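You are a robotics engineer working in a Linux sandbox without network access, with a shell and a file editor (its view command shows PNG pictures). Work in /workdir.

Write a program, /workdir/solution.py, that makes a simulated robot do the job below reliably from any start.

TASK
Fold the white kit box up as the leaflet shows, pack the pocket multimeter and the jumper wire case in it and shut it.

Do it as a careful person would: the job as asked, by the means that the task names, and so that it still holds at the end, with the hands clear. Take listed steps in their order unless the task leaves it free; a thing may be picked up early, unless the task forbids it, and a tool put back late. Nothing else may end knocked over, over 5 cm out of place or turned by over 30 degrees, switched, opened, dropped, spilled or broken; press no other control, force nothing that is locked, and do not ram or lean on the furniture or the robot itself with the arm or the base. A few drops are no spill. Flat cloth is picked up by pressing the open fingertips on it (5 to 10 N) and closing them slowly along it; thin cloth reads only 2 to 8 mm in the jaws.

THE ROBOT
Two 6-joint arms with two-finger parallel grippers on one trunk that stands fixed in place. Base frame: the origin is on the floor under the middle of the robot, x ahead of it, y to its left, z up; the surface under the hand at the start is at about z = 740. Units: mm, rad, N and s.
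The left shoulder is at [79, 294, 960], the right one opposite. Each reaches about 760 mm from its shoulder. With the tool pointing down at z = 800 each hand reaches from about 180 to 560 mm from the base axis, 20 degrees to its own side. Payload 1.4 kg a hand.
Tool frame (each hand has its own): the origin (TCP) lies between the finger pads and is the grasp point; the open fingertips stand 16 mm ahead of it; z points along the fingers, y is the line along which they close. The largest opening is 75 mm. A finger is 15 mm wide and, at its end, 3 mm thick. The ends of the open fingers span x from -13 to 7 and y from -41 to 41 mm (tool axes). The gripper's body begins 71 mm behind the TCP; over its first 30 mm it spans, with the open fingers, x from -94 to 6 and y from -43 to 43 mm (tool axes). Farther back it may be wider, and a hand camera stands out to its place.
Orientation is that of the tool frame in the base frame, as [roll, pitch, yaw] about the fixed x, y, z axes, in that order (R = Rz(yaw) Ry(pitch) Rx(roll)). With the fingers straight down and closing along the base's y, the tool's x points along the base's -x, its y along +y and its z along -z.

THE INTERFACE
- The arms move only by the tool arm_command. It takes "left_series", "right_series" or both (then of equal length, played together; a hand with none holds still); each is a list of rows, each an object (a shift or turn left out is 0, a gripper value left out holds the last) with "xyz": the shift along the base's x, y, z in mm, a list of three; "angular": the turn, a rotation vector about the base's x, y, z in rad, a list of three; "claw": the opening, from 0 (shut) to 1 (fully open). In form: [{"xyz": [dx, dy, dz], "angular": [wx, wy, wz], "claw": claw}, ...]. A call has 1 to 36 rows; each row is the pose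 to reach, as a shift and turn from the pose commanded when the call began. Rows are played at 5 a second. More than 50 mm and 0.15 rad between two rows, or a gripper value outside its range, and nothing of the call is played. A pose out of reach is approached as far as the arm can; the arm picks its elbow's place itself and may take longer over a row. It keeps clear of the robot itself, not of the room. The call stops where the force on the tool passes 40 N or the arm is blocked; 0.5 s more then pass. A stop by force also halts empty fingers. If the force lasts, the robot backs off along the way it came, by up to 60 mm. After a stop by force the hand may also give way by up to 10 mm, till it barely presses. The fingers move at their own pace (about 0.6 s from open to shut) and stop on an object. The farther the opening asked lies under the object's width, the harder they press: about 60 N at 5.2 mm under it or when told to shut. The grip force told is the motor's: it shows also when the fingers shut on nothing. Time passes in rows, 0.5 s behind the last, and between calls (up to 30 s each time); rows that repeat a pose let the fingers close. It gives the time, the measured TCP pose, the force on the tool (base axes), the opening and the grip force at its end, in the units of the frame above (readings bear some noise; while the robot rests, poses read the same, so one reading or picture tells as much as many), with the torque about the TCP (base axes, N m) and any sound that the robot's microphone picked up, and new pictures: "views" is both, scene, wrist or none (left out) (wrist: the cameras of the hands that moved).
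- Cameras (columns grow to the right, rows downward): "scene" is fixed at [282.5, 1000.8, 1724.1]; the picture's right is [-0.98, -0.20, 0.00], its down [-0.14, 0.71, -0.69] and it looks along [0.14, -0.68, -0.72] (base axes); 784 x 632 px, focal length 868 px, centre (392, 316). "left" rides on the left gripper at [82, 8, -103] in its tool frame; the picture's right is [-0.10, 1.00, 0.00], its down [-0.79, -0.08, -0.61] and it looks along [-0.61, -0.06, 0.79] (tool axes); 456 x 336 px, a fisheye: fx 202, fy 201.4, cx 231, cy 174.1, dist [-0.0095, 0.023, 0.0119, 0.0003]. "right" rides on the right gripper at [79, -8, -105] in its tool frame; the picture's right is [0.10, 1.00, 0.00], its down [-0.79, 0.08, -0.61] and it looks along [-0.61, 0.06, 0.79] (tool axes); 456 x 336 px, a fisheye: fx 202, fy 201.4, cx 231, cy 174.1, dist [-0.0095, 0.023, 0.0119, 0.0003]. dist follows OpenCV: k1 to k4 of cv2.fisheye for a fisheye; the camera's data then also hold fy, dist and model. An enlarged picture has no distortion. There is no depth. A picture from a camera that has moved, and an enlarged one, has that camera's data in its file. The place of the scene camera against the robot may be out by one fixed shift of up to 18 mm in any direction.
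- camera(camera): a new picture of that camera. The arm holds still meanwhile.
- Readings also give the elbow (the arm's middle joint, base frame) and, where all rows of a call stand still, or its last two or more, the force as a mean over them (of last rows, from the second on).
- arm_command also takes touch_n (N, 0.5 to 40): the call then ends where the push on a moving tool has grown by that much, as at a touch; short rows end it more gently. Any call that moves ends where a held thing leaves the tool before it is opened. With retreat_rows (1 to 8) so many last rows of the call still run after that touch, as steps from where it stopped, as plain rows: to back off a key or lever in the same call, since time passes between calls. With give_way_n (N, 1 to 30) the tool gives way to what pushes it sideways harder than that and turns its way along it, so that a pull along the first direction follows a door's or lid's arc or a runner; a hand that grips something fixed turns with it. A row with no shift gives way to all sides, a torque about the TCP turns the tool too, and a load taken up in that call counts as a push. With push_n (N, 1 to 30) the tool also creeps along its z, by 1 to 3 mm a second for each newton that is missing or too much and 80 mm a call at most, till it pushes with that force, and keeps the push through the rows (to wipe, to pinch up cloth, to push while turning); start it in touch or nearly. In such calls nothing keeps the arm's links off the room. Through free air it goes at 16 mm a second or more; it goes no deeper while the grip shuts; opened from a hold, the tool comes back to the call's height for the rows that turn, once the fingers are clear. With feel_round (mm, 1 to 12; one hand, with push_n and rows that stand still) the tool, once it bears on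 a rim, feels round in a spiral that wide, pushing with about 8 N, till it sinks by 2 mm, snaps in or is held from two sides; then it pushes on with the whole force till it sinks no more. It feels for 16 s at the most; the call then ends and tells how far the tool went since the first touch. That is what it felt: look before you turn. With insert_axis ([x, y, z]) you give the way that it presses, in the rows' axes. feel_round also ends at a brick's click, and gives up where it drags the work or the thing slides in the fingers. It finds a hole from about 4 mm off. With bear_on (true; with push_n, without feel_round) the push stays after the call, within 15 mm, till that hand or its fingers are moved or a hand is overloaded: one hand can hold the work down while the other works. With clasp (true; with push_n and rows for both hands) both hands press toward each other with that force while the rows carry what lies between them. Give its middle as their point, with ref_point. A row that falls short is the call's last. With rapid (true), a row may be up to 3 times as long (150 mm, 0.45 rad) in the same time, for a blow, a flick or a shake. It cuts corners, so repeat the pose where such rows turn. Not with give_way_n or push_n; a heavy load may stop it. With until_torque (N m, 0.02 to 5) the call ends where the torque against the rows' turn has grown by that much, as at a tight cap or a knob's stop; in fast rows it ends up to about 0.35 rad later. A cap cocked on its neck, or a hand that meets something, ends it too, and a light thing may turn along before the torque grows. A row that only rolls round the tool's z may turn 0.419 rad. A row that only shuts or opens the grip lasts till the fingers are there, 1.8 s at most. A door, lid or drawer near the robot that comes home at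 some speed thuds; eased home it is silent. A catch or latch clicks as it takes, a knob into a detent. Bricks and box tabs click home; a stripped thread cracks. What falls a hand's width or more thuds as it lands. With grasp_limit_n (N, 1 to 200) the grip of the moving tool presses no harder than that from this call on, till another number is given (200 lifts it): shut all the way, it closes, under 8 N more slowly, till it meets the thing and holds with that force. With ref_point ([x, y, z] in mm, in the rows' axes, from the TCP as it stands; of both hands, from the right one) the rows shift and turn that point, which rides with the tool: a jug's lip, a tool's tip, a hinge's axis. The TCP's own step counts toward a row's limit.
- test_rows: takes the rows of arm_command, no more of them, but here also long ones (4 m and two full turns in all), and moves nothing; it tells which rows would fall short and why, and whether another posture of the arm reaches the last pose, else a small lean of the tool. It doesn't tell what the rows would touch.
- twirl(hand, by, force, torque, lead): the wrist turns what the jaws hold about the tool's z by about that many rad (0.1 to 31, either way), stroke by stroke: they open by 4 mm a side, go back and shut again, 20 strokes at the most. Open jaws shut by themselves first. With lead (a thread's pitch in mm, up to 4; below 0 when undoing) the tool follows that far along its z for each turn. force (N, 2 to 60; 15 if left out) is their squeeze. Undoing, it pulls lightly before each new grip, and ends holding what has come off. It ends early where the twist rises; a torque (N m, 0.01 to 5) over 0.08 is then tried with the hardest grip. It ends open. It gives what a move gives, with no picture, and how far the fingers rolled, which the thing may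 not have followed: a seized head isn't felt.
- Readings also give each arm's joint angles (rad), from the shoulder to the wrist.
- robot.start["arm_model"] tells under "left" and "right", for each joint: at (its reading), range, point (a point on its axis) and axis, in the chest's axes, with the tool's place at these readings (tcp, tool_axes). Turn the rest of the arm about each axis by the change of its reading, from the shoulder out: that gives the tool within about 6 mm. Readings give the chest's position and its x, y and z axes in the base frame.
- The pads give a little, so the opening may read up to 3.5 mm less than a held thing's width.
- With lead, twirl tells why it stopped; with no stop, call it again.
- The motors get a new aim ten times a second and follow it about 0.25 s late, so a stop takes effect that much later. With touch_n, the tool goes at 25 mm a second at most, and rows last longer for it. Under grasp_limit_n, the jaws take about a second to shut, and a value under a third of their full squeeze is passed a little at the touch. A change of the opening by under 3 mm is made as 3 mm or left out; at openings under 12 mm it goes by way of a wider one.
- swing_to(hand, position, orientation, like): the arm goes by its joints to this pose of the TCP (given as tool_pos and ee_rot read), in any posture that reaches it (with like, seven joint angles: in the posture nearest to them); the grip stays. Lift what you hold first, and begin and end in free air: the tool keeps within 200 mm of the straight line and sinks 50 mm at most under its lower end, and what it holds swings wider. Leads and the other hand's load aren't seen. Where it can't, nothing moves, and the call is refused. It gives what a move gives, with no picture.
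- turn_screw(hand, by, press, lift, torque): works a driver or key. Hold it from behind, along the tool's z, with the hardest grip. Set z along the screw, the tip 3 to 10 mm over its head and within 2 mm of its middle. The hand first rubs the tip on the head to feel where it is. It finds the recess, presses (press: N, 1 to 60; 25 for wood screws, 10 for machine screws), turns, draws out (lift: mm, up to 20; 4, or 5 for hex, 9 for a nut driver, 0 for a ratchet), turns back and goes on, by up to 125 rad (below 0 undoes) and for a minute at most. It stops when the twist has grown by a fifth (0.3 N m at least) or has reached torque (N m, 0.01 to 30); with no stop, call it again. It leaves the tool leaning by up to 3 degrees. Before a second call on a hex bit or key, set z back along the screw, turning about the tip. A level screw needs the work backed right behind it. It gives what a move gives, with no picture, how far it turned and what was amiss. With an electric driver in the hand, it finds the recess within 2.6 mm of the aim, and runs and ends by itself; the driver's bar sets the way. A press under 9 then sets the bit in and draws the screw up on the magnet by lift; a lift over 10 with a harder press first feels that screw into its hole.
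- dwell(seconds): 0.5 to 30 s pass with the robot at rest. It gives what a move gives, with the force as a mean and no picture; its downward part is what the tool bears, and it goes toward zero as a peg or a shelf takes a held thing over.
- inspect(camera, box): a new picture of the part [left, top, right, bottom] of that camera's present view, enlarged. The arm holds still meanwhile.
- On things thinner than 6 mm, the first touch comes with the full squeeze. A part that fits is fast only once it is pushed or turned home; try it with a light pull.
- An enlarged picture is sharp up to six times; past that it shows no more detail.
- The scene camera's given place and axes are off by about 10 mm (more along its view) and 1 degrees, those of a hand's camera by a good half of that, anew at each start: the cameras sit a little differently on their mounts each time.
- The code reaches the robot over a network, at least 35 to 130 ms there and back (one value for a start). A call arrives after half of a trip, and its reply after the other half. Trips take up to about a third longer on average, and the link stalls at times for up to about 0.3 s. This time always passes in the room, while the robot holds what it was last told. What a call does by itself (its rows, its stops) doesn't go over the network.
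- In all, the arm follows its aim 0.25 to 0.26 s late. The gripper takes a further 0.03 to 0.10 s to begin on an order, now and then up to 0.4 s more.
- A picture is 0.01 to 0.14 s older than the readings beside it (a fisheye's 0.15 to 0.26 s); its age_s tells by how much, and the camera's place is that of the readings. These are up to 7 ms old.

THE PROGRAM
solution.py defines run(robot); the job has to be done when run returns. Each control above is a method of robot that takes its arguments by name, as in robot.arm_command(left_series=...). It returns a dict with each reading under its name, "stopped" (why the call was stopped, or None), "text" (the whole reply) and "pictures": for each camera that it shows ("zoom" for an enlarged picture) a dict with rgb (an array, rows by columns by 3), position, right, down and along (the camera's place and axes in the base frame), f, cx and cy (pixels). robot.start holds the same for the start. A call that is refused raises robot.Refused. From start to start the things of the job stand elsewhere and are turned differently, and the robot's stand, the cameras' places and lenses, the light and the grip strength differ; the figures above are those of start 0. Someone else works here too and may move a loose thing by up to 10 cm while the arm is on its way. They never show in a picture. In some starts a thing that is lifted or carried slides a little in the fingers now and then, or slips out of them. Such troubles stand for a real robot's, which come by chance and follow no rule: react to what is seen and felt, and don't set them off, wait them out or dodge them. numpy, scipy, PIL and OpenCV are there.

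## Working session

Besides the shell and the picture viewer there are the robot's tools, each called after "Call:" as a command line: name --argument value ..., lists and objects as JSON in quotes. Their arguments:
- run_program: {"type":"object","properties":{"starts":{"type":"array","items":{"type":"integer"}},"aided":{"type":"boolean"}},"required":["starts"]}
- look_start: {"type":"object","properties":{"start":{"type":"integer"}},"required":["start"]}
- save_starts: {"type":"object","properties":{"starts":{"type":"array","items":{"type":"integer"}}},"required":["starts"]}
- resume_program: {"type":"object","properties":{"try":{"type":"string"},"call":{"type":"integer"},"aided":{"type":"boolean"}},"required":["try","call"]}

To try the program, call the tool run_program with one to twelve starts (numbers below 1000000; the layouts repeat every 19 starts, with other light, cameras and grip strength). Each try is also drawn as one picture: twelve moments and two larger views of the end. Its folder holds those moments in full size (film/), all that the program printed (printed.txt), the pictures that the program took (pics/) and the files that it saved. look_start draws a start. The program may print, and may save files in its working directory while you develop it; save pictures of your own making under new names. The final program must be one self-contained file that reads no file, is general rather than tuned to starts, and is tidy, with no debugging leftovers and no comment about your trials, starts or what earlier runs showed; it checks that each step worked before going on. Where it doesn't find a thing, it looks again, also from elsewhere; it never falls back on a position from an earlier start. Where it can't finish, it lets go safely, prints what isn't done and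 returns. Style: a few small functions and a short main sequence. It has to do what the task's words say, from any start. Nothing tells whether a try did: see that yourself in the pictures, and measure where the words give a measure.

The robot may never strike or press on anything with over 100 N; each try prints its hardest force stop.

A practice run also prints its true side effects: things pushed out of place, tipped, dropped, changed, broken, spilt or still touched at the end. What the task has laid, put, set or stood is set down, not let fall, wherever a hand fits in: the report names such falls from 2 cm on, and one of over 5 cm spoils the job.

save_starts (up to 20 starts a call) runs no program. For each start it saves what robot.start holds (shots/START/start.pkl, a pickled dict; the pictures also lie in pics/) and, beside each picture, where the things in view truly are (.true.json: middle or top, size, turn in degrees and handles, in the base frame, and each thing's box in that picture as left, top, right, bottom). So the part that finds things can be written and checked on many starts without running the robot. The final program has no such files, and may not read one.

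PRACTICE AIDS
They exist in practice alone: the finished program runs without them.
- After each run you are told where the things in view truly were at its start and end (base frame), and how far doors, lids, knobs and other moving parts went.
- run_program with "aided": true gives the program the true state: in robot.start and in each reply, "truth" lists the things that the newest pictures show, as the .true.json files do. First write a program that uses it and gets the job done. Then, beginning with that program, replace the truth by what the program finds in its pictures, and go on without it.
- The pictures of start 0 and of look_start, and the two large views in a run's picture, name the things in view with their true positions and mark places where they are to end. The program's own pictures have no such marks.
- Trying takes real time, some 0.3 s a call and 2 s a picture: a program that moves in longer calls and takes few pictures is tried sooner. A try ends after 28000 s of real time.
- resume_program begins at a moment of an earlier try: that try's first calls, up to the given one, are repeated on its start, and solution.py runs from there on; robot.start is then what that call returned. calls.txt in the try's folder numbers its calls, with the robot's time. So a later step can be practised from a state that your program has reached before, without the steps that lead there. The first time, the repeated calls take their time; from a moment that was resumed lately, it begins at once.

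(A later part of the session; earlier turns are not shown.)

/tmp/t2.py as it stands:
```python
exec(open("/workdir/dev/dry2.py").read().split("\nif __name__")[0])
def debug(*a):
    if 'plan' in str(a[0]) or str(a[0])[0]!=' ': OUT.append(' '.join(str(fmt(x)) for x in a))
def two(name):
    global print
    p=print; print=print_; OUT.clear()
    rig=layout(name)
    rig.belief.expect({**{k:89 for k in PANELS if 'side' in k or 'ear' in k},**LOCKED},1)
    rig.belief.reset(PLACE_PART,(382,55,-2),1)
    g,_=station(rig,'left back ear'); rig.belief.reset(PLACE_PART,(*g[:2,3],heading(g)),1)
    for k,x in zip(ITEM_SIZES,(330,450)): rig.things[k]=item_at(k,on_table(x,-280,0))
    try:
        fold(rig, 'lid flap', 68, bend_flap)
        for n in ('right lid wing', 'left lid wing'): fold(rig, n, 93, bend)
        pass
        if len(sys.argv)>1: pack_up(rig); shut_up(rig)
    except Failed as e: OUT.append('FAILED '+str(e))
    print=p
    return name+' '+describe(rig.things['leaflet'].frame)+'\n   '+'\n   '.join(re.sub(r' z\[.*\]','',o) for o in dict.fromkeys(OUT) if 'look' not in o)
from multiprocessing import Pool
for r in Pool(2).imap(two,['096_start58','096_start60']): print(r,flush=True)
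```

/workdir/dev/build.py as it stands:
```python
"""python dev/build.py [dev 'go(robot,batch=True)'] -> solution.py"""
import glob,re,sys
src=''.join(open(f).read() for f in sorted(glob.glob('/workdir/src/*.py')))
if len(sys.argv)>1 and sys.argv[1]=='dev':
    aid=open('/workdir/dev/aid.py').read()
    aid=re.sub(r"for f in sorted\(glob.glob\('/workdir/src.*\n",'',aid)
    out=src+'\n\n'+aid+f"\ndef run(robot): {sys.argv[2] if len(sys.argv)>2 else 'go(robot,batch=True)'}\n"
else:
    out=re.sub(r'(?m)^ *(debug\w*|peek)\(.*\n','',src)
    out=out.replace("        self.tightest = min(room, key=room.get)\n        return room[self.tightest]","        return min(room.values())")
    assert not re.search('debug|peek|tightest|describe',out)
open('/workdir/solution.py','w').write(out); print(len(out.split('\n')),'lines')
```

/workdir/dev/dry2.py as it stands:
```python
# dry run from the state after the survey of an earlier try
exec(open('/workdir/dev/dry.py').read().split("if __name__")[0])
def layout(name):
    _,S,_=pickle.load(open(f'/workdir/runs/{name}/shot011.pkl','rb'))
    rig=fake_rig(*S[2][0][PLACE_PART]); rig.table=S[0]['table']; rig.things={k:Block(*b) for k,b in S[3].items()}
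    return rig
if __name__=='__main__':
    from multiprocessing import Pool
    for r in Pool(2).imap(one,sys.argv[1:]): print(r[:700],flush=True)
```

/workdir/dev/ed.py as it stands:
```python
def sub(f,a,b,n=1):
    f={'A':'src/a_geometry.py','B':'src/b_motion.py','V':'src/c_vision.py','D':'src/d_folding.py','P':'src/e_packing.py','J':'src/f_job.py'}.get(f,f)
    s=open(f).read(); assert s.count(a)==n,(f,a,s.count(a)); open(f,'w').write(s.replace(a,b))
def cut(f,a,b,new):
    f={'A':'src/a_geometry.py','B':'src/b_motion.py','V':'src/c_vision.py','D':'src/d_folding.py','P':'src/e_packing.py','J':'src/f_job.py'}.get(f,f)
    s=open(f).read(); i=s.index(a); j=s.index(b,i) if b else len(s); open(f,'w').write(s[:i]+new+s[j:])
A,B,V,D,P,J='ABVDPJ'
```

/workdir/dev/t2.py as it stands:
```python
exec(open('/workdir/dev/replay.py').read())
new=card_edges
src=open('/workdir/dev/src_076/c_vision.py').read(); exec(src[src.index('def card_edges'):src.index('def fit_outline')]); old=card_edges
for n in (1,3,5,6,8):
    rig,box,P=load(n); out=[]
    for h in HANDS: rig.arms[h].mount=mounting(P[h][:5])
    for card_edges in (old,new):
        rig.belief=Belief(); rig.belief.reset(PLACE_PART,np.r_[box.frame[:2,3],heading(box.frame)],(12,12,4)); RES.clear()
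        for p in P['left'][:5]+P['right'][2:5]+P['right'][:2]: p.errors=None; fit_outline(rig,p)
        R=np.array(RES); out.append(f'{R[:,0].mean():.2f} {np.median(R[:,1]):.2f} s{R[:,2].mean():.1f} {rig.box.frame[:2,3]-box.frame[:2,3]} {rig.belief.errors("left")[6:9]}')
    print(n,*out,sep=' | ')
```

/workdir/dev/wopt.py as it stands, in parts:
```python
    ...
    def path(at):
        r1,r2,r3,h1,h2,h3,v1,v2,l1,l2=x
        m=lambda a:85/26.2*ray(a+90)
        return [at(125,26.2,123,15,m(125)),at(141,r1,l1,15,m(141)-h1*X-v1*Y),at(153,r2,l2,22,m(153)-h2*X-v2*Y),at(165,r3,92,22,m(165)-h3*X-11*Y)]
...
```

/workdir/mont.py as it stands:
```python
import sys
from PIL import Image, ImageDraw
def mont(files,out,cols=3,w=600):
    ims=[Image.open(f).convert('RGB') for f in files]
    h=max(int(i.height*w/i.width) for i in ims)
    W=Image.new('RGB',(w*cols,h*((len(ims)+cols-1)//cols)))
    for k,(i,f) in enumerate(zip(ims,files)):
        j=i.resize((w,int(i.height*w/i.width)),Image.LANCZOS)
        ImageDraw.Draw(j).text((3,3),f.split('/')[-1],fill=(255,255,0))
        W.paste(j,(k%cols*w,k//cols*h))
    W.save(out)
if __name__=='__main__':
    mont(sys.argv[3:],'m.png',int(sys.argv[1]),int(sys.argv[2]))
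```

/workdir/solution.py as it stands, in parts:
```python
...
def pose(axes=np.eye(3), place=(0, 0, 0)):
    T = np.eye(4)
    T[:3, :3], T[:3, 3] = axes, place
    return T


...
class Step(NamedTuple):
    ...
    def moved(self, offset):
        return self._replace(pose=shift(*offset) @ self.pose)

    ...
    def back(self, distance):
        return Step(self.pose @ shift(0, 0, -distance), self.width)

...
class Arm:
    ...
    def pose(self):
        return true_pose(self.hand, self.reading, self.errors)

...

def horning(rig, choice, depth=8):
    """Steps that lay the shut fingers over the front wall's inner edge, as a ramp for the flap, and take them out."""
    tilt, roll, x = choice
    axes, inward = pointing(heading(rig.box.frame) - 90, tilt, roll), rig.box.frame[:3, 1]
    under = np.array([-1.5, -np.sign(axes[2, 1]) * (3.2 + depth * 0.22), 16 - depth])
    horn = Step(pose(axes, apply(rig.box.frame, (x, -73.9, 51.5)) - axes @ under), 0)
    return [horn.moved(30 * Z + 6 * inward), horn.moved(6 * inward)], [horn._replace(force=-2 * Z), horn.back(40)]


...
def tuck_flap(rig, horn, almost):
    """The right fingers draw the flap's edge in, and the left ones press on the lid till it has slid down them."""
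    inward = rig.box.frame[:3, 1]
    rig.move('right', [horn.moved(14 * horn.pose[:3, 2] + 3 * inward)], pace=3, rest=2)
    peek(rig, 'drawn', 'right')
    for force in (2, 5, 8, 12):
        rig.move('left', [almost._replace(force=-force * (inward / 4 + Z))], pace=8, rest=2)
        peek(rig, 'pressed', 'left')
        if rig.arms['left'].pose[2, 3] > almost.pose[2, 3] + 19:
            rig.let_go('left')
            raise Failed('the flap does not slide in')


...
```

```bash
cd /workdir && cat src/a_geometry.py
```

```text
import contextlib
import itertools
import re
from typing import NamedTuple

import cv2
import numpy as np
from scipy.linalg import block_diag
from scipy.optimize import least_squares
from scipy.spatial.distance import cdist
from scipy.spatial.transform import Rotation

X, Y, Z = np.eye(3)
TABLE = 740.0
HANDS = ('left', 'right')


class Failed(Exception):
    """A step did not work."""


class NoRoom(Failed):
    """The arms cannot do a step where the things lie now."""


# ---------------------------------------------------------------- poses

def unit(v):
    return np.asarray(v, float) / np.linalg.norm(v)


def cross(a, b):
    return np.array([a[1] * b[2] - a[2] * b[1], a[2] * b[0] - a[0] * b[2], a[0] * b[1] - a[1] * b[0]])


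def rotation(vector):
    return cv2.Rodrigues(np.asarray(vector, float))[0]


def rotvec(matrix):
    return Rotation.from_matrix(matrix).as_rotvec()


def pose(axes=np.eye(3), place=(0, 0, 0)):
    T = np.eye(4)
    T[:3, :3], T[:3, 3] = axes, place
    return T


def inverse(T):
    return pose(T[:3, :3].T, -T[:3, :3].T @ T[:3, 3])


def apply(T, points):
    return np.asarray(points, float) @ T[:3, :3].T + T[:3, 3]


def shift(*offset):
    return pose(place=offset)


def turn(axis, degrees, about=(0, 0, 0)):
    R = rotation(np.radians(degrees) * np.asarray(axis, float))
    return pose(R, about - R @ about)


def on_table(x, y, yaw):
    return shift(x, y, TABLE) @ turn(Z, yaw)


def heading(T):
    return np.degrees(np.arctan2(T[1, 0], T[0, 0]))


def blend(A, B, share):
    turned = rotation(rotvec(B[:3, :3] @ A[:3, :3].T) * share)
    return pose(turned @ A[:3, :3], A[:3, 3] + (B[:3, 3] - A[:3, 3]) * share)


def ray(degrees):
    return np.array([np.cos(np.radians(degrees)), np.sin(np.radians(degrees)), 0])


def pointing(azimuth, tilt, roll):
    """Tool axes: the fingers point down, with the wrist tilted toward the azimuth."""
    return (turn(ray(azimuth + 90), tilt) @ turn(Z, azimuth + roll) @ turn(Y, 180))[:3, :3]


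# ---------------------------------------------------------------- the arms

SIDE = {'left': 1, 'right': -1}
UPPER_ARM, FOREARM, FOREARM_BEND, WRIST_LINK, HAND_LENGTH, HAND_OFFSET = 264.0, 252.2, 0.2402, 74.1, 166.0, 44.5
JOINT_RANGE = np.array([[-2.58, 3.01], [-1.53, 2.05], [0.45, 3.05], [-1.535, 1.535], [0.04, 3.10], [-2.05, 2.05]])
JOINT_STIFFNESS = np.array([70, 70, 70, 10, 10, 10]) * 1e3  # N mm per rad
TIP = np.array([-1.5, 0, 16])  # between the fingertips, in the tool frame
WIDEST = 75.0
FIRM = 55  # a limit on the squeeze that lets the gripper use its whole strength, in N


def shoulder(hand):
    return np.array([60, 300 * SIDE[hand], 960.0])


def joints_for(hand, T):
    """Joint angles for a tool pose. The elbow is stretched, and so out of its range, where the pose is too far."""
    x, z = T[:3, 0], T[:3, 2]
    wrist = T[:3, 3] - HAND_LENGTH * z - HAND_OFFSET * x - shoulder(hand)
    outward = unit(wrist * (1, 1, 0))
    across = cross(Z, outward)
    link = unit(z - (z @ across) * across)
    fore = wrist - WRIST_LINK * link
    reach, height = fore @ outward - 20, fore[2]
    cosine = (reach ** 2 + height ** 2 - UPPER_ARM ** 2 - FOREARM ** 2) / (2 * UPPER_ARM * FOREARM)
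    elbow = np.arccos(np.clip(cosine, -1, 1))
    lift = np.arctan2(reach, height) - np.arctan2(FOREARM * np.sin(elbow), UPPER_ARM + FOREARM * np.cos(elbow))
    pitch = np.arctan2(link @ outward, link[2]) % (2 * np.pi)
    x0 = cross(across, link)
    return np.array([-SIDE[hand] * np.arctan2(outward[1], outward[0]), lift, elbow + FOREARM_BEND,
                     pitch - lift - elbow - FOREARM_BEND, np.pi / 2 + SIDE[hand] * np.arcsin(z @ across),
                     -SIDE[hand] * np.arctan2(x @ cross(z, x0), x @ x0)])


def chain(hand, q):
    """The tool pose at these joint angles, with the joints' axes and a point on each."""
    side = SIDE[hand]
    outward = np.array([np.cos(q[0]), -side * np.sin(q[0]), 0])
    across = cross(Z, outward)
    upper, fore, link = (outward * np.sin(a) + Z * np.cos(a) for a in (q[1], q[1] + q[2] - FOREARM_BEND, q[1:4].sum()))
    points = shoulder(hand) + np.cumsum(
        [0 * Z, 20 * outward, UPPER_ARM * upper, FOREARM * fore, WRIST_LINK * link, 0 * Z], 0)
    z = link * np.sin(q[4]) - side * across * np.cos(q[4])
    x0 = cross(across, link)
    x = x0 * np.cos(q[5]) - side * cross(z, x0) * np.sin(q[5])
    T = pose(np.array([x, cross(z, x), z]).T, points[5] + HAND_LENGTH * z + HAND_OFFSET * x)
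    return T, np.array([-side * Z, across, across, across, -side * x0, -side * z]), points


def footing(hand, errors):
    """How an arm's foot is displaced. Its errors are six joint angles, a shift and two tilts."""
    return shift(*shoulder(hand) + errors[6:9]) @ pose(rotation([*errors[9:], 0])) @ shift(*-shoulder(hand))


def true_pose(hand, reading, errors):
    return footing(hand, errors) @ chain(hand, joints_for(hand, reading) + errors[:6])[0]


FINGER_BALLS = np.array([(x, radius, z, radius) for z, radius, xs in (
    (14.4, 1.6, (-7, -1.5, 4)), (6, 2.6, (-11, -4, 3)), (-3, 3.6, (-16, -7, 2.5)), (-14, 4.8, (-23, -11, 1)),
    (-27, 6.2, (-32, -16, 0)), (-42, 8, (-50, -25, -2)), (-58, 11, (-85, -65, -45, -25, -4))) for x in xs])
HAND_BALLS = np.array([(x, y, -80, 10) for x in (-85, -58, -31, -4) for y in (-34, 0, 34)]
                      + [(-44.5, 0, z, 31) for z in (-112, -140, -170)] + [(-82, 0, -100, 15), (92, 0, -115, 20)]
                      + [(x, 0, -115, 10) for x in (0, 25, 50)])
FINGERTIP_BALLS = 24  # so many of the first balls are the part of the fingers that works on things
GRIPPER_BALLS = 2 * len(FINGER_BALLS) + len(HAND_BALLS)


def arm_fingers(width):
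    finger = FINGER_BALLS + (0, width / 2, 0, 0)
    return np.hstack([finger, finger * (1, -1, 1, 1)]).reshape(-1, 4)


def arm_balls(hand, q, width):
    """The arm as balls (x, y, z, radius), from the fingertips to the shoulder."""
    T, axes, points = chain(hand, q)
    balls = np.vstack([arm_fingers(width), HAND_BALLS])
    balls[:, :3] = apply(T, balls[:, :3])
    motor = SIDE[hand] * axes[4]
    links = [(*points[4] + 42 * motor, 33), (*points[4] + 65 * motor, 33),
             (*(points[3] + points[4]) / 2 + 38 * motor, 30), (*points[3], 40), (*points[2], 50)]
    links += [(*points[3] + (points[2] - points[3]) * s, 36) for s in (0.16, 0.32, 0.48, 0.64, 0.8)]
    links += [(*points[2] + (points[1] - points[2]) * s, 38) for s in (0.2, 0.4, 0.6)]
    return np.vstack([balls, links])


class Block(NamedTuple):
    name: str
    frame: np.ndarray
    low: tuple
    high: tuple

    def gaps(self, balls):
        local = (balls[:, :3] - self.frame[:3, 3]) @ self.frame[:3, :3]
        beyond = np.maximum(self.low - local, local - self.high)
        return np.linalg.norm(np.maximum(beyond, 0), axis=1) + np.minimum(beyond.max(1), 0) - balls[:, 3]

    def grown(self, margin):
        return self._replace(low=np.subtract(self.low, margin), high=np.add(self.high, margin))

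    def covers(self, eye, points):
        """Whether the block lies between the eye and these points."""
        start, ways = apply(inverse(self.frame), eye), (points - eye) @ self.frame[:3, :3] + 1e-9
        a, b = (self.low - start) / ways, (self.high - start) / ways
        return np.maximum(np.minimum(a, b).max(-1), 0) < np.minimum(np.maximum(a, b).min(-1), 1)


STAND = (Block('beam', pose(), (-110, -430, 790), (140, 430, 880)), Block('pole', pose(), (-90, -40, 0), (-10, 40, 1800)))
FEET = {hand: Block('foot', shift(*shoulder(hand)), (-45, -45, -80), (45, 45, 50)) for hand in HANDS}
TABLE_TOP = Block('table', pose(), (0, -2000, 0), (2000, 2000, TABLE))


# ---------------------------------------------------------------- the box
# Its frame lies under the middle of the base: y points to the lid, x to the right side.

CARD = 3.0


def mirrored(outline):
    return [(-x, y) for x, y in outline[::-1]]


def symmetric(half):
    return half + mirrored(half)


class Panel(NamedTuple):
    parent: str
    axis: tuple
    pivot: tuple
    outline: list


SIDE_WALL = [(96.6, -78.2), (143.5, -78.2), (143.5, 78.2), (96.6, 78.2)]
FRONT_EAR = [(98.8, -78.2), (98.8, -137.1), (131.0, -137.1), (141.4, -116.5), (141.4, -78.2)]
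BACK_EAR = [(99.5, 78.2), (141.5, 78.2), (141.5, 112.7), (131.2, 132.4), (99.5, 132.4)]
WING = [(91.8, 134.8), (98.3, 136), (106.7, 141.2), (113.6, 149), (122.4, 163.3), (129.9, 178.5), (129.9, 259.9),
        (91.8, 275.3)]
SLOT = [(34.7, -76.8), (70.9, -76.8), (70.9, -72.5), (34.7, -72.5)]
PANELS = {
    'base': Panel(None, None, None, symmetric([(96.6, -81.6), (96.6, 81.6)])),
    'right side': Panel('base', -Y, (96.6, 0), SIDE_WALL),
    'left side': Panel('base', Y, (-96.6, 0), mirrored(SIDE_WALL)),
    'right front ear': Panel('right side', -X, (96.6, -78.2), FRONT_EAR),
    'left front ear': Panel('left side', -X, (-96.6, -78.2), mirrored(FRONT_EAR)),
    'right back ear': Panel('right side', X, (96.6, 78.2), BACK_EAR),
    'left back ear': Panel('left side', X, (-96.6, 78.2), mirrored(BACK_EAR)),
    'front wall': Panel('base', -X, (0, -81.6), symmetric([(97, -128.5), (97, -81.6)])),
    'wall top': Panel('front wall', -X, (0, -128.5), symmetric([(93, -135.3), (93, -128.5)])),
    'inner wall': Panel('wall top', -X, (0, -135.3), symmetric(
        [(35.5, -179), (37, -182), (69, -182), (70.5, -179), (89.7, -179), (92.8, -135.3)])),
    'back wall': Panel('base', X, (0, 81.6), symmetric([(96.4, 81.6), (96.4, 128.7)])),
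    'lid': Panel('back wall', X, (0, 128.7), symmetric([(92.5, 128.7), (92.5, 281.7)])),
    'right lid wing': Panel('lid', -Y, (91.8, 281.7), WING),
    'left lid wing': Panel('lid', Y, (-91.8, 281.7), mirrored(WING)),
    'lid flap': Panel('lid', X, (0, 281.7), symmetric([(86.5, 281.7), (75, 320)])),
}


class Box:
    """Where the box lies and how far each crease is folded, in degrees."""

    def __init__(self, frame, angles=None):
        self.frame = frame
        self.angles = {**dict.fromkeys(list(PANELS)[1:], 0.0), **(angles or {})}
        self.frames = {'base': frame}
        for name, angle in self.angles.items():
            panel = PANELS[name]
            self.frames[name] = self.frames[panel.parent] @ turn(panel.axis, angle, np.r_[panel.pivot, CARD / 2])

    def folded(self, angles):
        return Box(self.frame, {**self.angles, **angles})

    @property
    def laid(self):
        """The box with its lid down on the table, as it is under a hand's press."""
        return self.folded({'back wall': 0, 'lid': 0})

    def crease(self, name):
        """A crease's frame: x runs out along the unfolded panel, y is the way it folds, z is its axis."""
        panel = PANELS[name]
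        return self.frames[panel.parent] @ pose(np.array([cross(Z, panel.axis), Z, panel.axis]).T,
                                                (*panel.pivot, CARD / 2))

    def blocks(self, moving=()):
        """The panels as obstacles, but for the moving ones and what hangs on them."""
        left_out, blocks = set(moving), []
        for name, panel in PANELS.items():
            if name in left_out or panel.parent in left_out:
                left_out.add(name)
            else:
                blocks.append(Block(name, self.frames[name], (*np.min(panel.outline, 0), 0),
                                    (*np.max(panel.outline, 0), CARD)))
        return blocks

    def sweep(self, name, angles):
        """The blocks that a panel and what hangs on it pass through as it is folded to these angles."""
        fixed = {block.name for block in self.blocks([name])}
        return [block for angle in angles for block in self.folded({name: angle}).blocks() if block.name not in fixed]


# ---------------------------------------------------------------- what is believed

ARM_ERRORS = np.r_[np.radians([0, 0.5, 0.4, 0, 0, 0]), 0, 0, -4, np.radians([0, -1.1])]
ARM_DOUBTS = np.r_[np.radians([0.4, 0.6, 0.6, 2.5, 1.5, 3]), 10, 2.5, 3, np.radians([0.25, 0.4])]
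JOINT_SLACK = np.radians([0.12, 0.12, 0.12, 0.3, 0.3, 0.3])  # what differs from one posture to the next
ARM_PART, PLACE_PART = {'left': slice(0, 11), 'right': slice(11, 22)}, [22, 23, 24]
CREASE_PART = {name: 25 + k for k, name in enumerate(list(PANELS)[1:])}


def believed_box(values):
    return Box(on_table(*values[PLACE_PART]), {name: values[k] for name, k in CREASE_PART.items()})


class Belief:
    """The arms' errors, the box's place and the creases' angles, as a mean and its covariance."""

    def __init__(self):
        self.update(np.r_[ARM_ERRORS, ARM_ERRORS, np.zeros(17)],
                    np.diag(np.r_[ARM_DOUBTS, ARM_DOUBTS, np.full(17, 0.2)] ** 2))

    def update(self, mean, spread):
        self.mean, self.spread, self.box = mean, spread, believed_box(mean)

    def errors(self, hand):
        return self.mean[ARM_PART[hand]].copy()

    def reset(self, parts, values, doubts):
        mean, spread = self.mean.copy(), self.spread.copy()
        mean[parts] = values
        spread[parts, :] = spread[:, parts] = 0
        spread[parts, parts] = np.square(doubts)
        self.update(mean, spread)

    def expect(self, angles, doubt=8):
        self.reset([CREASE_PART[name] for name in angles], list(angles.values()), doubt)

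    def unsettle_lid(self):
        """Allow for a lid that has sprung up once to rest at another height."""
        if self.box.angles['back wall'] > 2:
            self.expect({name: self.box.angles[name] for name in ('back wall', 'lid')}, 4)

    def loosen(self):
        """Allow for the box having slid a little, and for its folds having crept."""
        self.spread += np.diag(np.r_[np.zeros(22), 3, 3, 1, 0.015 * self.mean[25:]] ** 2)
```

```bash
cd /workdir && cat src/b_motion.py src/f_job.py
```

```text
# ---------------------------------------------------------------- moving

class Step(NamedTuple):
    """Where a hand is truly to be, how wide open, and with what force it is to push there."""
    pose: np.ndarray
    width: float
    force: np.ndarray = np.zeros(3)
    at: np.ndarray = TIP

    def moved(self, offset):
        return self._replace(pose=shift(*offset) @ self.pose)

    def lifted(self, height):
        return Step(shift(0, 0, height) @ self.pose, self.width, at=self.at)

    def back(self, distance):
        return Step(self.pose @ shift(0, 0, -distance), self.width)

    def toward(self, other, share):
        return Step(blend(self.pose, other.pose, share),
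                    *(a + (b - a) * share for a, b in zip(self[1:], other[1:])))


def other(hand):
    return HANDS[hand == 'left']


def parked(hand):
    return Step(chain(hand, np.array([-0.6, 0.0, 1.55, 1.3, np.pi / 2, 0]))[0], WIDEST)


def stride(A, B, pace):
    """How many rows it takes from one pose to the next at so many mm a row."""
    angle = np.linalg.norm(rotvec(B[:3, :3] @ A[:3, :3].T))
    return max(np.linalg.norm(B[:3, 3] - A[:3, 3]), 310 * angle) / pace


def apart(bulk, other_bulk):
    """The room between two arms, the lesser of that in their true and in their commanded postures."""
    pairs = zip(*(b[:, :, FINGERTIP_BALLS:].reshape(2, -1, 4) for b in (bulk, other_bulk)))
    return min((cdist(a[:, :3], b[:, :3]) - a[:, 3:] - b[:, 3]).min() for a, b in pairs) - 8


class Arm:
    def __init__(self, hand, reply):
        self.hand = hand
        self.errors = ARM_ERRORS
        self.mount = None  # the camera's frame in the tool's
        self.trim = np.zeros(6)  # what is added to the command against the joints' friction
        self.read(reply)
        self.command = self.reading
        self.step = Step(self.pose, WIDEST)

    def read(self, reply):
        turned = Rotation.from_euler('xyz', reply[self.hand + '_ee_rot']).as_matrix()
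        self.reading = pose(turned, reply[self.hand + '_tool_pos'])
        self.width, self.joints = reply[self.hand + '_gripper_width'], reply[self.hand + '_joint angles']

    @property
    def pose(self):
        return true_pose(self.hand, self.reading, self.errors)

    def give(self, step):
        """How far the soft joints give under the step's force, and how far the tool then lags and turns."""
        T, axes, points = chain(self.hand, joints_for(self.hand, step.pose))
        give = np.cross(axes, apply(T, step.at) - points) @ step.force / JOINT_STIFFNESS
        return give, np.linalg.norm(give @ np.cross(axes, T[:3, 3] - points)), np.linalg.norm(give @ axes)

    def strain(self, step):
        """The joints' give, cut back to what is allowed, and what share of that the step asks for."""
        if not step.force.any():
            return np.zeros(6), 0
        give, lag, angle = self.give(step)
        share = max(lag / 145, angle / 0.42, np.abs(give).max() / 0.26)
        return give / max(share, 1), share

    def softness(self, step):
        """An arm that lags far under little force is stopped as blocked. What share of that lag the step asks for."""
        return max((self.give(step)[1] - 3.7 * np.linalg.norm(step.force)) / 42, self.strain(step)[1], 1)

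    def aim(self, step):
        """The joint angles to command so that the arm truly rests at the step's pose under the step's force."""
        q = joints_for(self.hand, inverse(footing(self.hand, self.errors)) @ step.pose)
        return q - self.errors[:6] + self.strain(step)[0]

    def command_for(self, step):
        return chain(self.hand, np.clip(self.aim(step) + self.trim, *(JOINT_RANGE + (0.01, -0.01)).T))[0]

    def postures(self, steps):
        """The joint angles at the steps: as they truly will be, and as they are commanded."""
        return np.array([[joints_for(self.hand, step.pose) for step in steps], [self.aim(step) for step in steps]])

    def bulk(self, steps, postures=None, width=None):
        return np.array([[arm_balls(self.hand, q, width or step.width) for q, step in zip(angles, steps)]
                         for angles in (self.postures(steps) if postures is None else postures)])


class Rig:
    """The robot's two arms and what they must keep clear of."""

    def __init__(self, robot):
        self.robot = robot
        self.arms = {hand: Arm(hand, robot.start) for hand in HANDS}
        self.belief = Belief()
        self.things = {}  # blocks, by name
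        self.faces = {}  # the patterns on the items' tops
        self.astray = set()  # the items that have to be looked for
        self.table = None  # the corners of its top
        self.worker = 'left'  # the hand that last came to the box
        self.leads = dict.fromkeys(PANELS, 0.0)  # how much harder a finger is to push inward on each panel
        self.clicks = 0

    @property
    def box(self):
        return self.belief.box

    def note(self, reply):
        for arm in self.arms.values():
            arm.read(reply)
        self.clicks += ''.join(re.findall('heard.*', reply['text'])).count('click')
        debug_reply(self, reply)
        return reply

    def wait(self, seconds):
        self.note(self.robot.dwell(seconds=seconds))

    def play(self, hand, steps, pace=10, rest=0, squeeze=None):
        """Lead a hand through the steps at so many mm a row. Returns what a stop has left of them."""
        arm, rows = self.arms[hand], []
        last, command = arm.step, arm.command
        for step in steps:
            count = int(max(stride(last.pose, step.pose, pace), stride(command, arm.command_for(step), pace))) + 1
            for i in range(count):
                between = last.toward(step, (i + 1) / count)
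                aim = arm.command_for(between)
                parts = int(stride(command, aim, 45)) + 1
                rows += [(blend(command, aim, (k + 1) / parts), between) for k in range(parts)]
                command = aim
            last = step
        rows += rows[-1:] * rest
        options = {'grasp_limit_n': squeeze} if squeeze else {}
        for first in range(0, len(rows), 36):
            part = rows[first:first + 36]
            series = [{'xyz': (T[:3, 3] - arm.command[:3, 3]).tolist(),
                       'angular': rotvec(T[:3, :3] @ arm.command[:3, :3].T).tolist(),
                       'claw': float(np.clip(step.width / WIDEST, 0, 1))} for T, step in part]
            reply = self.note(self.robot.arm_command(**{hand + '_series': series}, **options))
            arm.command, arm.step = part[-1]
            if reply['stopped'] or 'out of reach' in reply['text']:
                debug_stop(self, hand, reply, part)
                row = re.search(r'row (\d+)', reply['stopped'] or '')
                left = [step for _, step in rows[first + (min(int(row[1]), len(part)) - 1 if row else 0):]]
                arm.trim = np.zeros(6)
                self.anchor(hand, left[0].width if reply['stopped'] else arm.step.width)
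                if reply['stopped']:
                    self.resume(other(hand))
                elif np.linalg.norm(left[-1].force) < 1.5 and stride(arm.pose, left[-1].pose, 20) < 1:
                    break
                return left
        return []

    def anchor(self, hand, width):
        """After a stop the commanded pose is not known. Command the pose that is read."""
        arm = self.arms[hand]
        arm.command, arm.step = arm.reading, Step(arm.pose, width)
        with contextlib.suppress(self.robot.Refused):
            self.note(self.robot.swing_to(
                hand=hand, position=arm.reading[:3, 3].tolist(), like=list(arm.joints),
                orientation=Rotation.from_matrix(arm.reading[:3, :3]).as_euler('xyz').tolist()))

    def resume(self, hand):
        """A stop slackens both arms. Bring the one that stood still back to its step and its force."""
        step = self.arms[hand].step
        self.anchor(hand, step.width)
        self.move(hand, [step], pace=20)

    def move(self, hand, steps, **options):
        """As play, but it takes the way up again after a stop, with less force."""
        for _ in range(4):
            steps = [step._replace(force=0.85 * step.force) for step in self.play(hand, steps, **options)]
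            if not steps:
                return
        raise Failed(f'the {hand} hand is held up')

    def settle(self, hand, within=1.0):
        """Lead the command on till the hand has truly come to its step."""
        arm = self.arms[hand]
        for _ in range(3):
            if stride(arm.pose, arm.step.pose, within) < 1:
                break
            arm.trim = np.clip(arm.trim + joints_for(hand, arm.step.pose) - joints_for(hand, arm.pose), -0.15, 0.15)
            self.move(hand, [arm.step], pace=20, rest=1)

    def grip(self, hand, width, squeeze=FIRM):
        self.move(hand, [self.arms[hand].step._replace(width=width)], rest=2, squeeze=squeeze)
        return self.arms[hand].width

    def clearance(self, hand, steps, box=None, moving=(), working=True, mate=None, but=(), also=()):
        """The least room, in mm, that the arm has at these steps from its joints' ends and from all around."""
        arm, rest = self.arms[hand], self.arms[other(hand)]
        postures = arm.postures(steps)
        angles = postures.reshape(-1, 6)
        room = {'joints': 150 * np.minimum(angles - JOINT_RANGE[:, 0], JOINT_RANGE[:, 1] - angles).min()}
        room['strain'] = np.interp(max(arm.strain(step)[1] for step in steps), (0.9, 1.1, 1.45, 2), (25, 6, 0, -30))
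        if min(room.values()) > -10:
            both = arm.bulk(steps, postures)
            room['arm'] = apart(both, rest.bulk([rest.step]) if mate is None else mate)
            wide = arm.bulk(steps, np.linspace(*postures, 3), WIDEST).reshape(-1, 4)
            room['stand'] = min(block.gaps(wide).min() - 24 for block in STAND)
            room['foot'] = FEET[hand].gaps(both[:, :, :GRIPPER_BALLS].reshape(-1, 4)).min() - 12
            bulk = both[0, :, FINGERTIP_BALLS if working else 0:].reshape(-1, 4)
            for block in [TABLE_TOP, *(box or self.box).blocks(moving), *also]:
                room[block.name] = min(2 * block.gaps(bulk).min(), room.get(block.name, np.inf))
            for name, block in self.things.items():
                if name not in but:
                    room[name] = block.gaps(both[0].reshape(-1, 4)).min() - 8
        self.tightest = min(room, key=room.get)
        return room[self.tightest]

    def alone(self, hand, steps, **options):
        """The clearance with the other arm parked."""
        return self.clearance(hand, steps, mate=self.arms[other(hand)].bulk([parked(other(hand))]), **options)

    def let_go(self, hand):
        """If a hand is pressing on something, lift it off."""
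        step = self.arms[hand].step
        if step.force.any():
            self.give_way(other(hand), [step.lifted(60)])
            self.move(hand, [step.lifted(0), step.lifted(60)], pace=20)

    def give_way(self, hand, steps):
        """Park a hand if it is idle and in the way of the other one's steps. Returns whether it was."""
        in_way = self.idle(hand) and apart(self.arms[other(hand)].bulk(steps), self.arms[hand].bulk([self.arms[hand].step])) < 12
        if in_way:
            self.move(hand, self.way_to(hand, parked(hand))[0], pace=42)
        return in_way

    def way_to(self, hand, goal):
        """The lowest way through free air that has room enough, or else the one with the most, and that room."""
        start = self.arms[hand].step
        ends = min(self.clearance(hand, [start, goal], working=False), 16)
        home, best = joints_for(hand, parked(hand).pose), (None, -np.inf)
        for lift, homeward in sorted(itertools.product((0, 50, 100, 150), (0, 0.3, 0.6, 1)), key=lambda w: w[0] + 200 * w[1]):
            a, b = (joints_for(hand, step.moved(lift * Z).pose) for step in (start, goal))
            middle = (a + b) / 2 * (1 - homeward) + home * homeward
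            arc = [*np.linspace(a, middle, 6, endpoint=False), *np.linspace(middle, b, 7)]
            way = [Step(chain(hand, q)[0], goal.width) for q in arc]
            way = [start.moved(lift / 2 * Z)] + way + [goal.moved(lift / 2 * Z), goal]
            best = max(best, (way, self.clearance(hand, way, working=False)), key=lambda pair: pair[1])
            if best[1] > ends - 2:
                break
        return thinned([start] + best[0], 40), best[1]

    def travel(self, hand, goal):
        """Bring a hand to a step through free air."""
        self.let_go(hand)
        arm = self.arms[hand]
        arm.trim, arm.errors = np.zeros(6), self.belief.errors(hand)
        way, room = self.way_to(hand, goal)
        if self.give_way(other(hand), way):
            way, room = self.way_to(hand, goal)
        debug_travel(self, hand, way, room)
        self.move(hand, way, pace=42)

    def idle(self, hand):
        return not self.arms[hand].step.force.any()

    def park(self, hand):
        if stride(self.arms[hand].step.pose, parked(hand).pose, 10) > 1:
            self.travel(hand, parked(hand))


def thinned(steps, pace):
    """The steps after the first, without those that lie less than a row apart."""
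    kept = steps[:1]
    for step, following in zip(steps[1:], steps[2:]):
        if stride(kept[-1].pose, following.pose, pace) > 1:
            kept.append(step)
    return kept[1:] + steps[-1:]


def best_of(what, options, room_of):
    """The option that leaves the most room, less what it costs. Options are pairs of cost and choice."""
    best = (-np.inf, -np.inf, None)
    for cost, option in sorted(options, key=lambda pair: pair[0]):
        if 20 - cost <= best[0]:
            break
        room = room_of(option)
        merit = np.interp(room, (-100, -2, 0, 6, 20), (-2000, -1000, -30, 6, 20)) - cost
        if merit > best[0]:
            best = merit, room, option
    debug_plan(what, best[2], room_of)
    if best[1] < -2:
        raise NoRoom(f'no room to {what}')
    return best[2]


# ---------------------------------------------------------------- the job

BEST_PLACE = np.array([382, 55, -2])  # where both arms reach all round the box
NEAREST = 212  # nearer to the robot, its stand is in the hands' way
TRIES = 6


def station(rig, name):
    """The best place for the box to work on a panel, and how much better it is than the present one.

    The base has to lie on the table, and so has the panel, and nothing may come near the leaflet."""
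    box, name = Box(pose(), rig.box.angles), 'wall top' if name == 'front wall' else name
    rim, borne = edge_points(box, slice(None, None, 8)), [(x, y, 0) for x in (-85, 85) for y in (-70, 70)]
    if name in EDGES:
        borne.append(apply(box.crease(name), (EDGES[name].depth + 18, 0, EDGES[name].alongs[1])))

    def cost(place):
        frame = on_table(*place)
        points = apply(frame, borne)
        lacks = (-on_top(rig.table, points).min(), NEAREST - points[:, 0].min(),
                 22 - gap([rig.things['leaflet']], apply(frame, rim)))
        return np.linalg.norm((place - BEST_PLACE) * (1, 0.7, 3)) + 4 * np.maximum(lacks, 0).sum()

    best = min(BEST_PLACE + np.mgrid[-40:61:5, -30:31:15, -14:11:2].reshape(3, -1).T, key=cost)
    return on_table(*best), cost(rig.belief.mean[PLACE_PART]) - cost(best)


def route(rig, goal):
    """The box at places along a way to the goal that keeps clear of the leaflet."""
    start, shares = rig.box.frame, np.linspace(0, 1, 9)
    routes = [(bow / 5 + abs(power - 1), [
        Box(pose(blend(start, goal, s ** power)[:3, :3], blend(start, goal, s)[:3, 3] - bow * np.sin(np.pi * s) * X),
            rig.box.angles) for s in shares]) for bow in (0, 25, 50) for power in (1, 0.5, 2)]
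    return max(routes, key=lambda r: min(gap([rig.things['leaflet']], edge_points(box)) - r[0] for box in r[1][1:]))[1]


def carrying(rig, choice):
    way, wall, grasp = choice
    held = [grasp.astride(box.crease(wall), box.angles[wall], 27, 0) for box in [rig.box] + way[1:]]
    opened, loose = (step._replace(width=30) for step in (held[0], held[-1]))
    return [opened.back(50), opened], held[1:], [loose, loose.back(50)]


def carry(rig, walls, way):
    """Take the box by a standing wall and slide it along the way."""
    def room(choice):
        (_, wall, grasp), (coming, _, leaving) = choice, carrying(rig, choice)
        return min(rig.alone(grasp.hand, part, box=box, moving=[wall]) for part, box in ((coming, way[0]), (leaving, way[-1])))

    options = [(cost, (way, wall, grasp)) for wall in walls for cost, grasp in grasps(HANDS, (-35, 0, 35), (0, 15, 25, 35))]
    choice = best_of('move the box', options, room)
    hand = choice[-1].hand
    rig.park(other(hand))
    coming, held, leaving = approach(rig, hand, carrying, choice)
    rig.move(hand, coming, pace=15)
    grip_card(rig, hand)
    rig.move(hand, held, pace=15, rest=1)
    release(rig, hand, leaving)
    rig.belief.reset(PLACE_PART, (*way[-1].frame[:2, 3], heading(way[-1].frame)), (5, 5, 2))
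    overview(rig)


def bring_near(rig, panel):
    """Once a wall stands to take it by, slide the box to where it is best worked on. Items in its way go aside."""
    walls = [name for name in ('right side', 'left side') if rig.box.angles[name] > 70]
    goal, gain = station(rig, panel)
    if walls and gain > 16:
        way = route(rig, goal)
        for name in ITEM_SIZES:
            sole = apply(rig.things[name].frame, ITEM_SOLE) + 2 * Z
            if not packed(rig, name) and min(gap(box.blocks(), sole) - margin for box, margin in zip(way[1:], [8] * 7 + [25])) < 0:
                set_aside(rig, name, way)
                debug_done(rig, 'aside ' + name)
        carry(rig, walls, way)
        debug_done(rig, 'carried')


def packed(rig, name):
    """Whether an item lies in its half of the box, clear of where the lid's flap and wings come down."""
    sole = apply(inverse(rig.box.frame) @ rig.things[name].frame, ITEM_SOLE)
    return (np.abs(sole - SLOTS[name])[:, :2] < (44, 72)).all()


def withdraw(rig):
    """Lower a held item, open the jaws and take both hands off the work."""
    for hand, arm in rig.arms.items():
        if arm.step.width == 0 and arm.width > 40:
            rig.play(hand, [Step(arm.pose, 0).lifted(TABLE + 22 - arm.pose[2, 3])], pace=8, rest=2)
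        if arm.pose[2, 3] < TABLE + 90:
            loose = Step(arm.pose, min(max(arm.width + 14, arm.step.width), WIDEST))
            rig.play(hand, [loose], rest=2)
            rig.play(hand, [loose.back(35), loose.back(35).lifted(40)], pace=15)


def review(rig, name, inside):
    """Look at the box and the items after a step. Those inside, given in the box's frame, have gone along with it."""
    picture = overview(rig, ['back wall'] * (name in ('lid', 'lid flap')) + [name] * (name in PANELS))
    rig.things.update({item: item_at(item, rig.box.frame @ frame) for item, frame in inside.items()})
    for item in ITEM_SIZES:
        if item in rig.astray or gone(rig.things[item], picture):
            seek(rig, item)


def achieve(rig, name, done, action):
    """Do a step, and look at what has come of it, until it is done. done is told how often it has been repeated."""
    for attempt in range(TRIES):
        if done(max(attempt - 1, 0)):
            return
        inside = {item: inverse(rig.box.frame) @ rig.things[item].frame for item in ITEM_SIZES if packed(rig, item)}
        try:
            bring_near(rig, name)
            action(rig, name)
        except (Failed, rig.robot.Refused) as trouble:
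            print(f'Trying again, as {trouble}.')
            withdraw(rig)
        review(rig, name, inside)
        debug_done(rig, action.__name__ + ' ' + name)
    if not done(TRIES - 1):
        raise Failed(f'the {name} is not in its place')


def fold(rig, name, least, action):
    """Fold a crease to some angle at least. One that will not go that far may stay a little short of it."""
    achieve(rig, name, lambda repeats: rig.box.angles[name] > least - 2 * repeats, action)


def fold_up(rig):
    first, second = ('right side', 'left side')[::1 if rig.box.frame[0, 3] < 400 else -1]
    for name in (first, second, first):  # the box is slid along by the first, which may open it a little
        fold(rig, name, 83, bend)
    for name in ('right front ear', 'left front ear'):
        fold(rig, name, 83, fold_ear)
    fold(rig, 'front wall', 35, raise_front)
    achieve(rig, 'front wall', lambda _: rig.box.angles['front wall'] > 84, lock_front)  # unlocked, it springs back
    rig.belief.expect(LOCKED, 3)
    for name in ('left back ear', 'right back ear'):
        fold(rig, name, 83, fold_ear)
    fold(rig, 'lid flap', 68, bend_flap)
    for name in ('right lid wing', 'left lid wing'):
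        fold(rig, name, 93, bend)


def pack_up(rig):
    for name in SLOTS:
        achieve(rig, name, lambda _: packed(rig, name), pack)


def shut_packed(rig, name):
    """Shut the lid, but only on both items: one that has got out of its place is packed anew."""
    pack_up(rig)
    shut_lid(rig, name)


def shut_up(rig):
    achieve(rig, 'lid', lambda _: rig.box.angles['back wall'] + rig.box.angles['lid'] > 176, shut_packed)


STAGES = (('finding the things', survey), ('folding the box up', fold_up), ('packing it', pack_up), ('shutting it', shut_up))


def run(robot):
    rig = Rig(robot)
    for number, (_, stage) in enumerate(STAGES):
        try:
            stage(rig)
        except (Failed, robot.Refused) as trouble:
            print(f'Stopped, as {trouble}. Not done:', ', '.join(name for name, _ in STAGES[number:]))
            with contextlib.suppress(Failed, robot.Refused):
                withdraw(rig)
            break
    else:
        print('The box is folded up, packed and shut.')
    for hand in HANDS:
        with contextlib.suppress(Failed, robot.Refused):
            rig.park(hand)
```

```bash
cd /workdir && ls runs/105_start46/pics | grep png | tail -36 | tr '\n' ' '; echo; grep -n "" runs/105_start46/calls.txt | tail -95 | grep -i "camera" | cut -c1-120
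```

```text
707_right.png 709_right.png 711_right.png 713_right.png 718_right.png 723_right.png 726_right.png 729_right.png 734_right.png 736_right.png 738_right.png 740_right.png 743_right.png 748_right.png 751_right.png 754_right.png 760_right.png 764_left.png 769_left.png 772_left.png 774_right.png 776_left.png 782_left.png 785_right.png 791_right.png 794_left.png 798_left.png 800_left.png 802_right.png 804_left.png 806_left.png 808_left.png 810_left.png 814_left.png 823_left.png 826_left.png 
677:677 1428.5 s camera
679:679 1429.8 s camera
681:681 1436.6 s camera
683:683 1437.9 s camera
686:686 1442.2 s camera
691:691 1447.7 s camera
694:694 1454.1 s camera
697:697 1460.0 s camera
703:703 1466.9 s camera
706:706 1471.2 s camera
711:711 1477.2 s camera
714:714 1489.7 s camera
716:716 1492.2 s camera
718:718 1493.9 s camera
724:724 1507.8 s camera
727:727 1512.8 s camera
733:733 1519.6 s camera
736:736 1524.7 s camera
740:740 1529.7 s camera
742:742 1536.3 s camera
744:744 1538.6 s camera
746:746 1540.5 s camera
748:748 1542.2 s camera
750:750 1543.7 s camera
752:752 1545.3 s camera
755:755 1550.0 s camera
764:764 1574.2 s camera
767:767 1577.2 s camera
```

```bash
cd /workdir && P=runs/105_start46/pics; python mont.py 3 600 $P/772_left.png $P/774_right.png $P/776_left.png $P/800_left.png $P/802_right.png $P/804_left.png
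```

```text
(no output)
```

View /workdir/m.png

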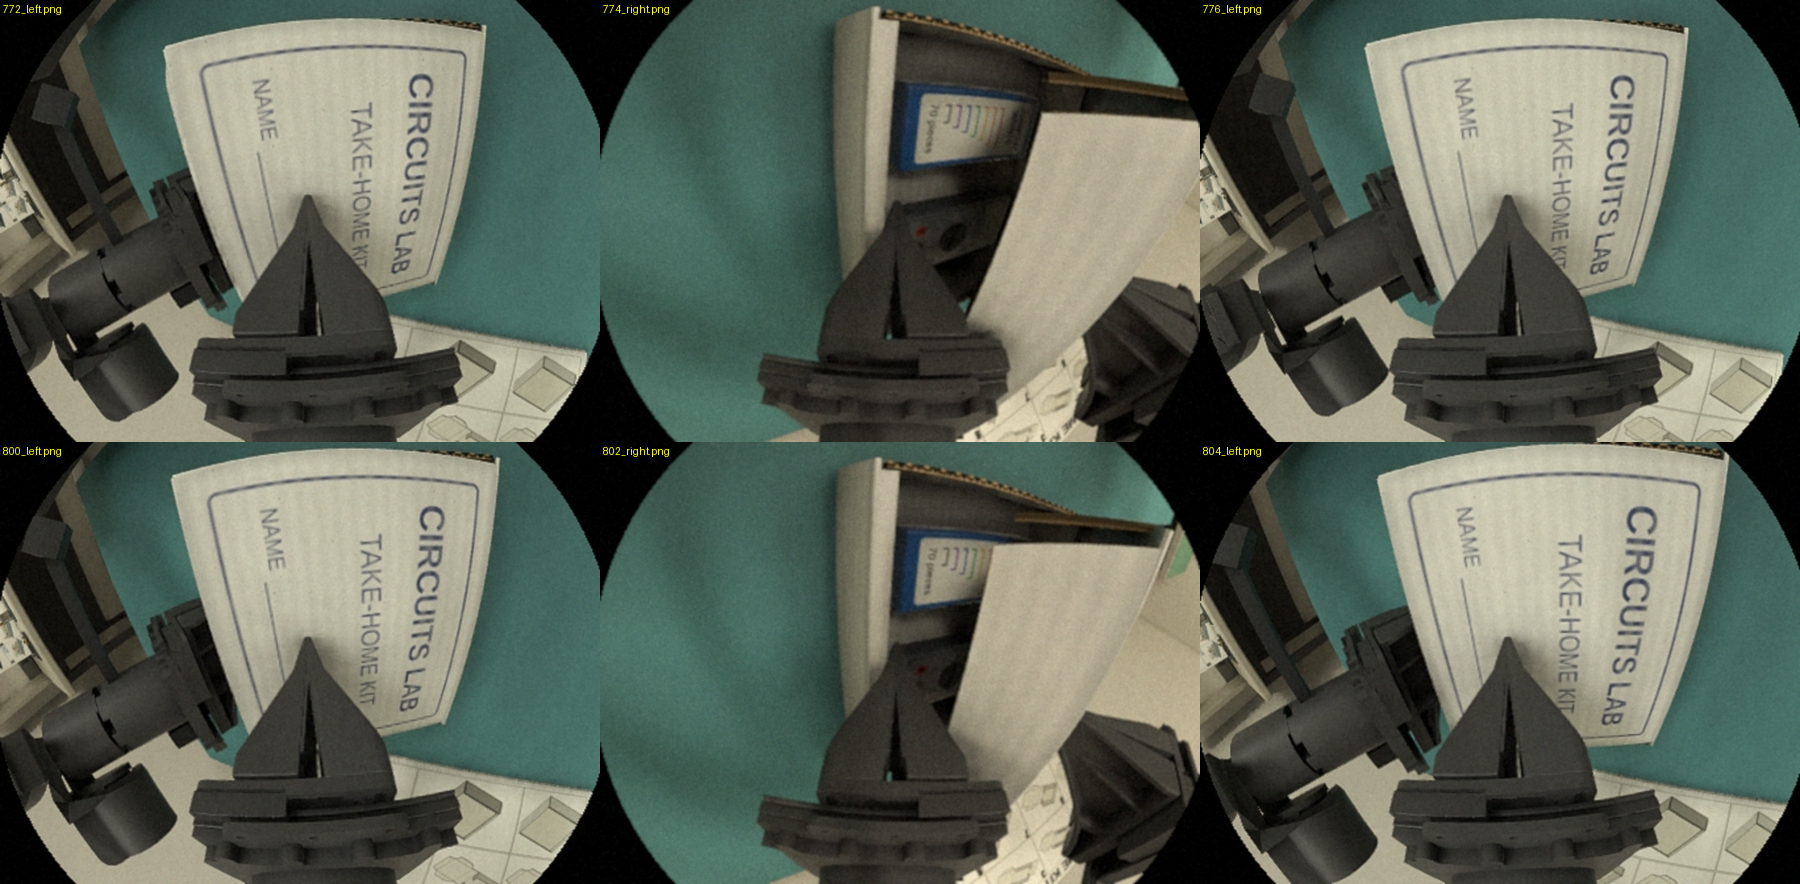

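```bash
cd /workdir && python - <<'EOF'
import sys
sys.path.insert(0,'dev')
from ed import *
sub(P,"def horning(rig, choice, depth=8):","def horning(rig, choice):")
sub(P,"under = np.array([-1.5, -np.sign(axes[2, 1]) * (3.2 + depth * 0.22), 16 - depth])","under = np.array([-1.5, -5 * np.sign(axes[2, 1]), 8])")
sub(P,"    return [horn.moved(30 * Z + 6 * inward), horn.moved(6 * inward)], [horn._replace(force=-2 * Z), horn.back(40)]",
      "    ready = horn.back(8)._replace(force=-2 * Z)  # so that the flap lands on the fingers' taper, not on their base\n"
      "    return [horn.moved(30 * Z + 6 * inward), horn.moved(6 * inward)], [ready, horn.back(40)]")
sub(P,"horn.moved(14 * horn.pose[:3, 2] + 3 * inward)","horn.moved(22 * horn.pose[:3, 2] + 3 * inward)")
EOF
python dev/build.py && wc solution.py && grep -n "debug\|peek\|truth\|pickle\|open(" solution.py; python -m pyflakes solution.py 2>/dev/null; head -30 solution.py; OMP_NUM_THREADS=1 timeout 400 python /tmp/t2.py all 2>&1 | tail -22; python dev/build.py; cp -r src dev/src_106
```

```text
2069 lines
 2068 12613 99027 solution.py
import contextlib
import itertools
import re
from typing import NamedTuple

import cv2
import numpy as np
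from scipy.linalg import block_diag
from scipy.optimize import least_squares
from scipy.spatial.distance import cdist
from scipy.spatial.transform import Rotation

X, Y, Z = np.eye(3)
TABLE = 740.0
HANDS = ('left', 'right')


class Failed(Exception):
    """A step did not work."""


class NoRoom(Failed):
    """The arms cannot do a step where the things lie now."""


# ---------------------------------------------------------------- poses

def unit(v):
    return np.asarray(v, float) / np.linalg.norm(v)

    plan raise the right lid wing right lid wing left 80 0 -1 24 6 12.4 leaflet
    plan bend the right lid wing left 65 0 -1 25.0 strain
    plan raise the left lid wing left lid wing left -80 0 1 24 6 4.8 stand
    plan bend the left lid wing left -65 0 -1 21.7 joints
    plan carry the pocket multimeter @419,60,2 1 15 0 0 19.2 right side
    plan carry the jumper wire case @335,58,2 1 0 0 0 12.8 pocket multimeter
    plan shut the lid 30 90 0 -90 40 25 23.6 strain
096_start60 @690,226,-3
    plan raise the lid flap lid flap left 0 0 -1 24 6 25.0 strain
    plan hold the box 22.8 stand
    plan bend the flap left 0 15 -1 25.0 strain
    plan raise the right lid wing right lid wing left 65 0 -1 24 6 25.0 strain
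    plan bend the right lid wing left 65 0 -1 22.8 joints
    plan move the box . left side left 0 0 1 25.0 strain
   carried 402,55,-8.0
    plan raise the left lid wing left lid wing left -65 0 -1 24 6 25.0 strain
    plan hold the box 18.8 strain
    plan bend the left lid wing left -65 0 -1 25.0 strain
   carried 382,55,-2.0
    plan carry the pocket multimeter @424,58,-2 1 15 0 0 19.2 right side
    plan carry the jumper wire case @340,60,-2 1 0 0 0 12.8 pocket multimeter
    plan shut the lid 30 90 0 -90 40 25 23.6 strain
2069 lines
```

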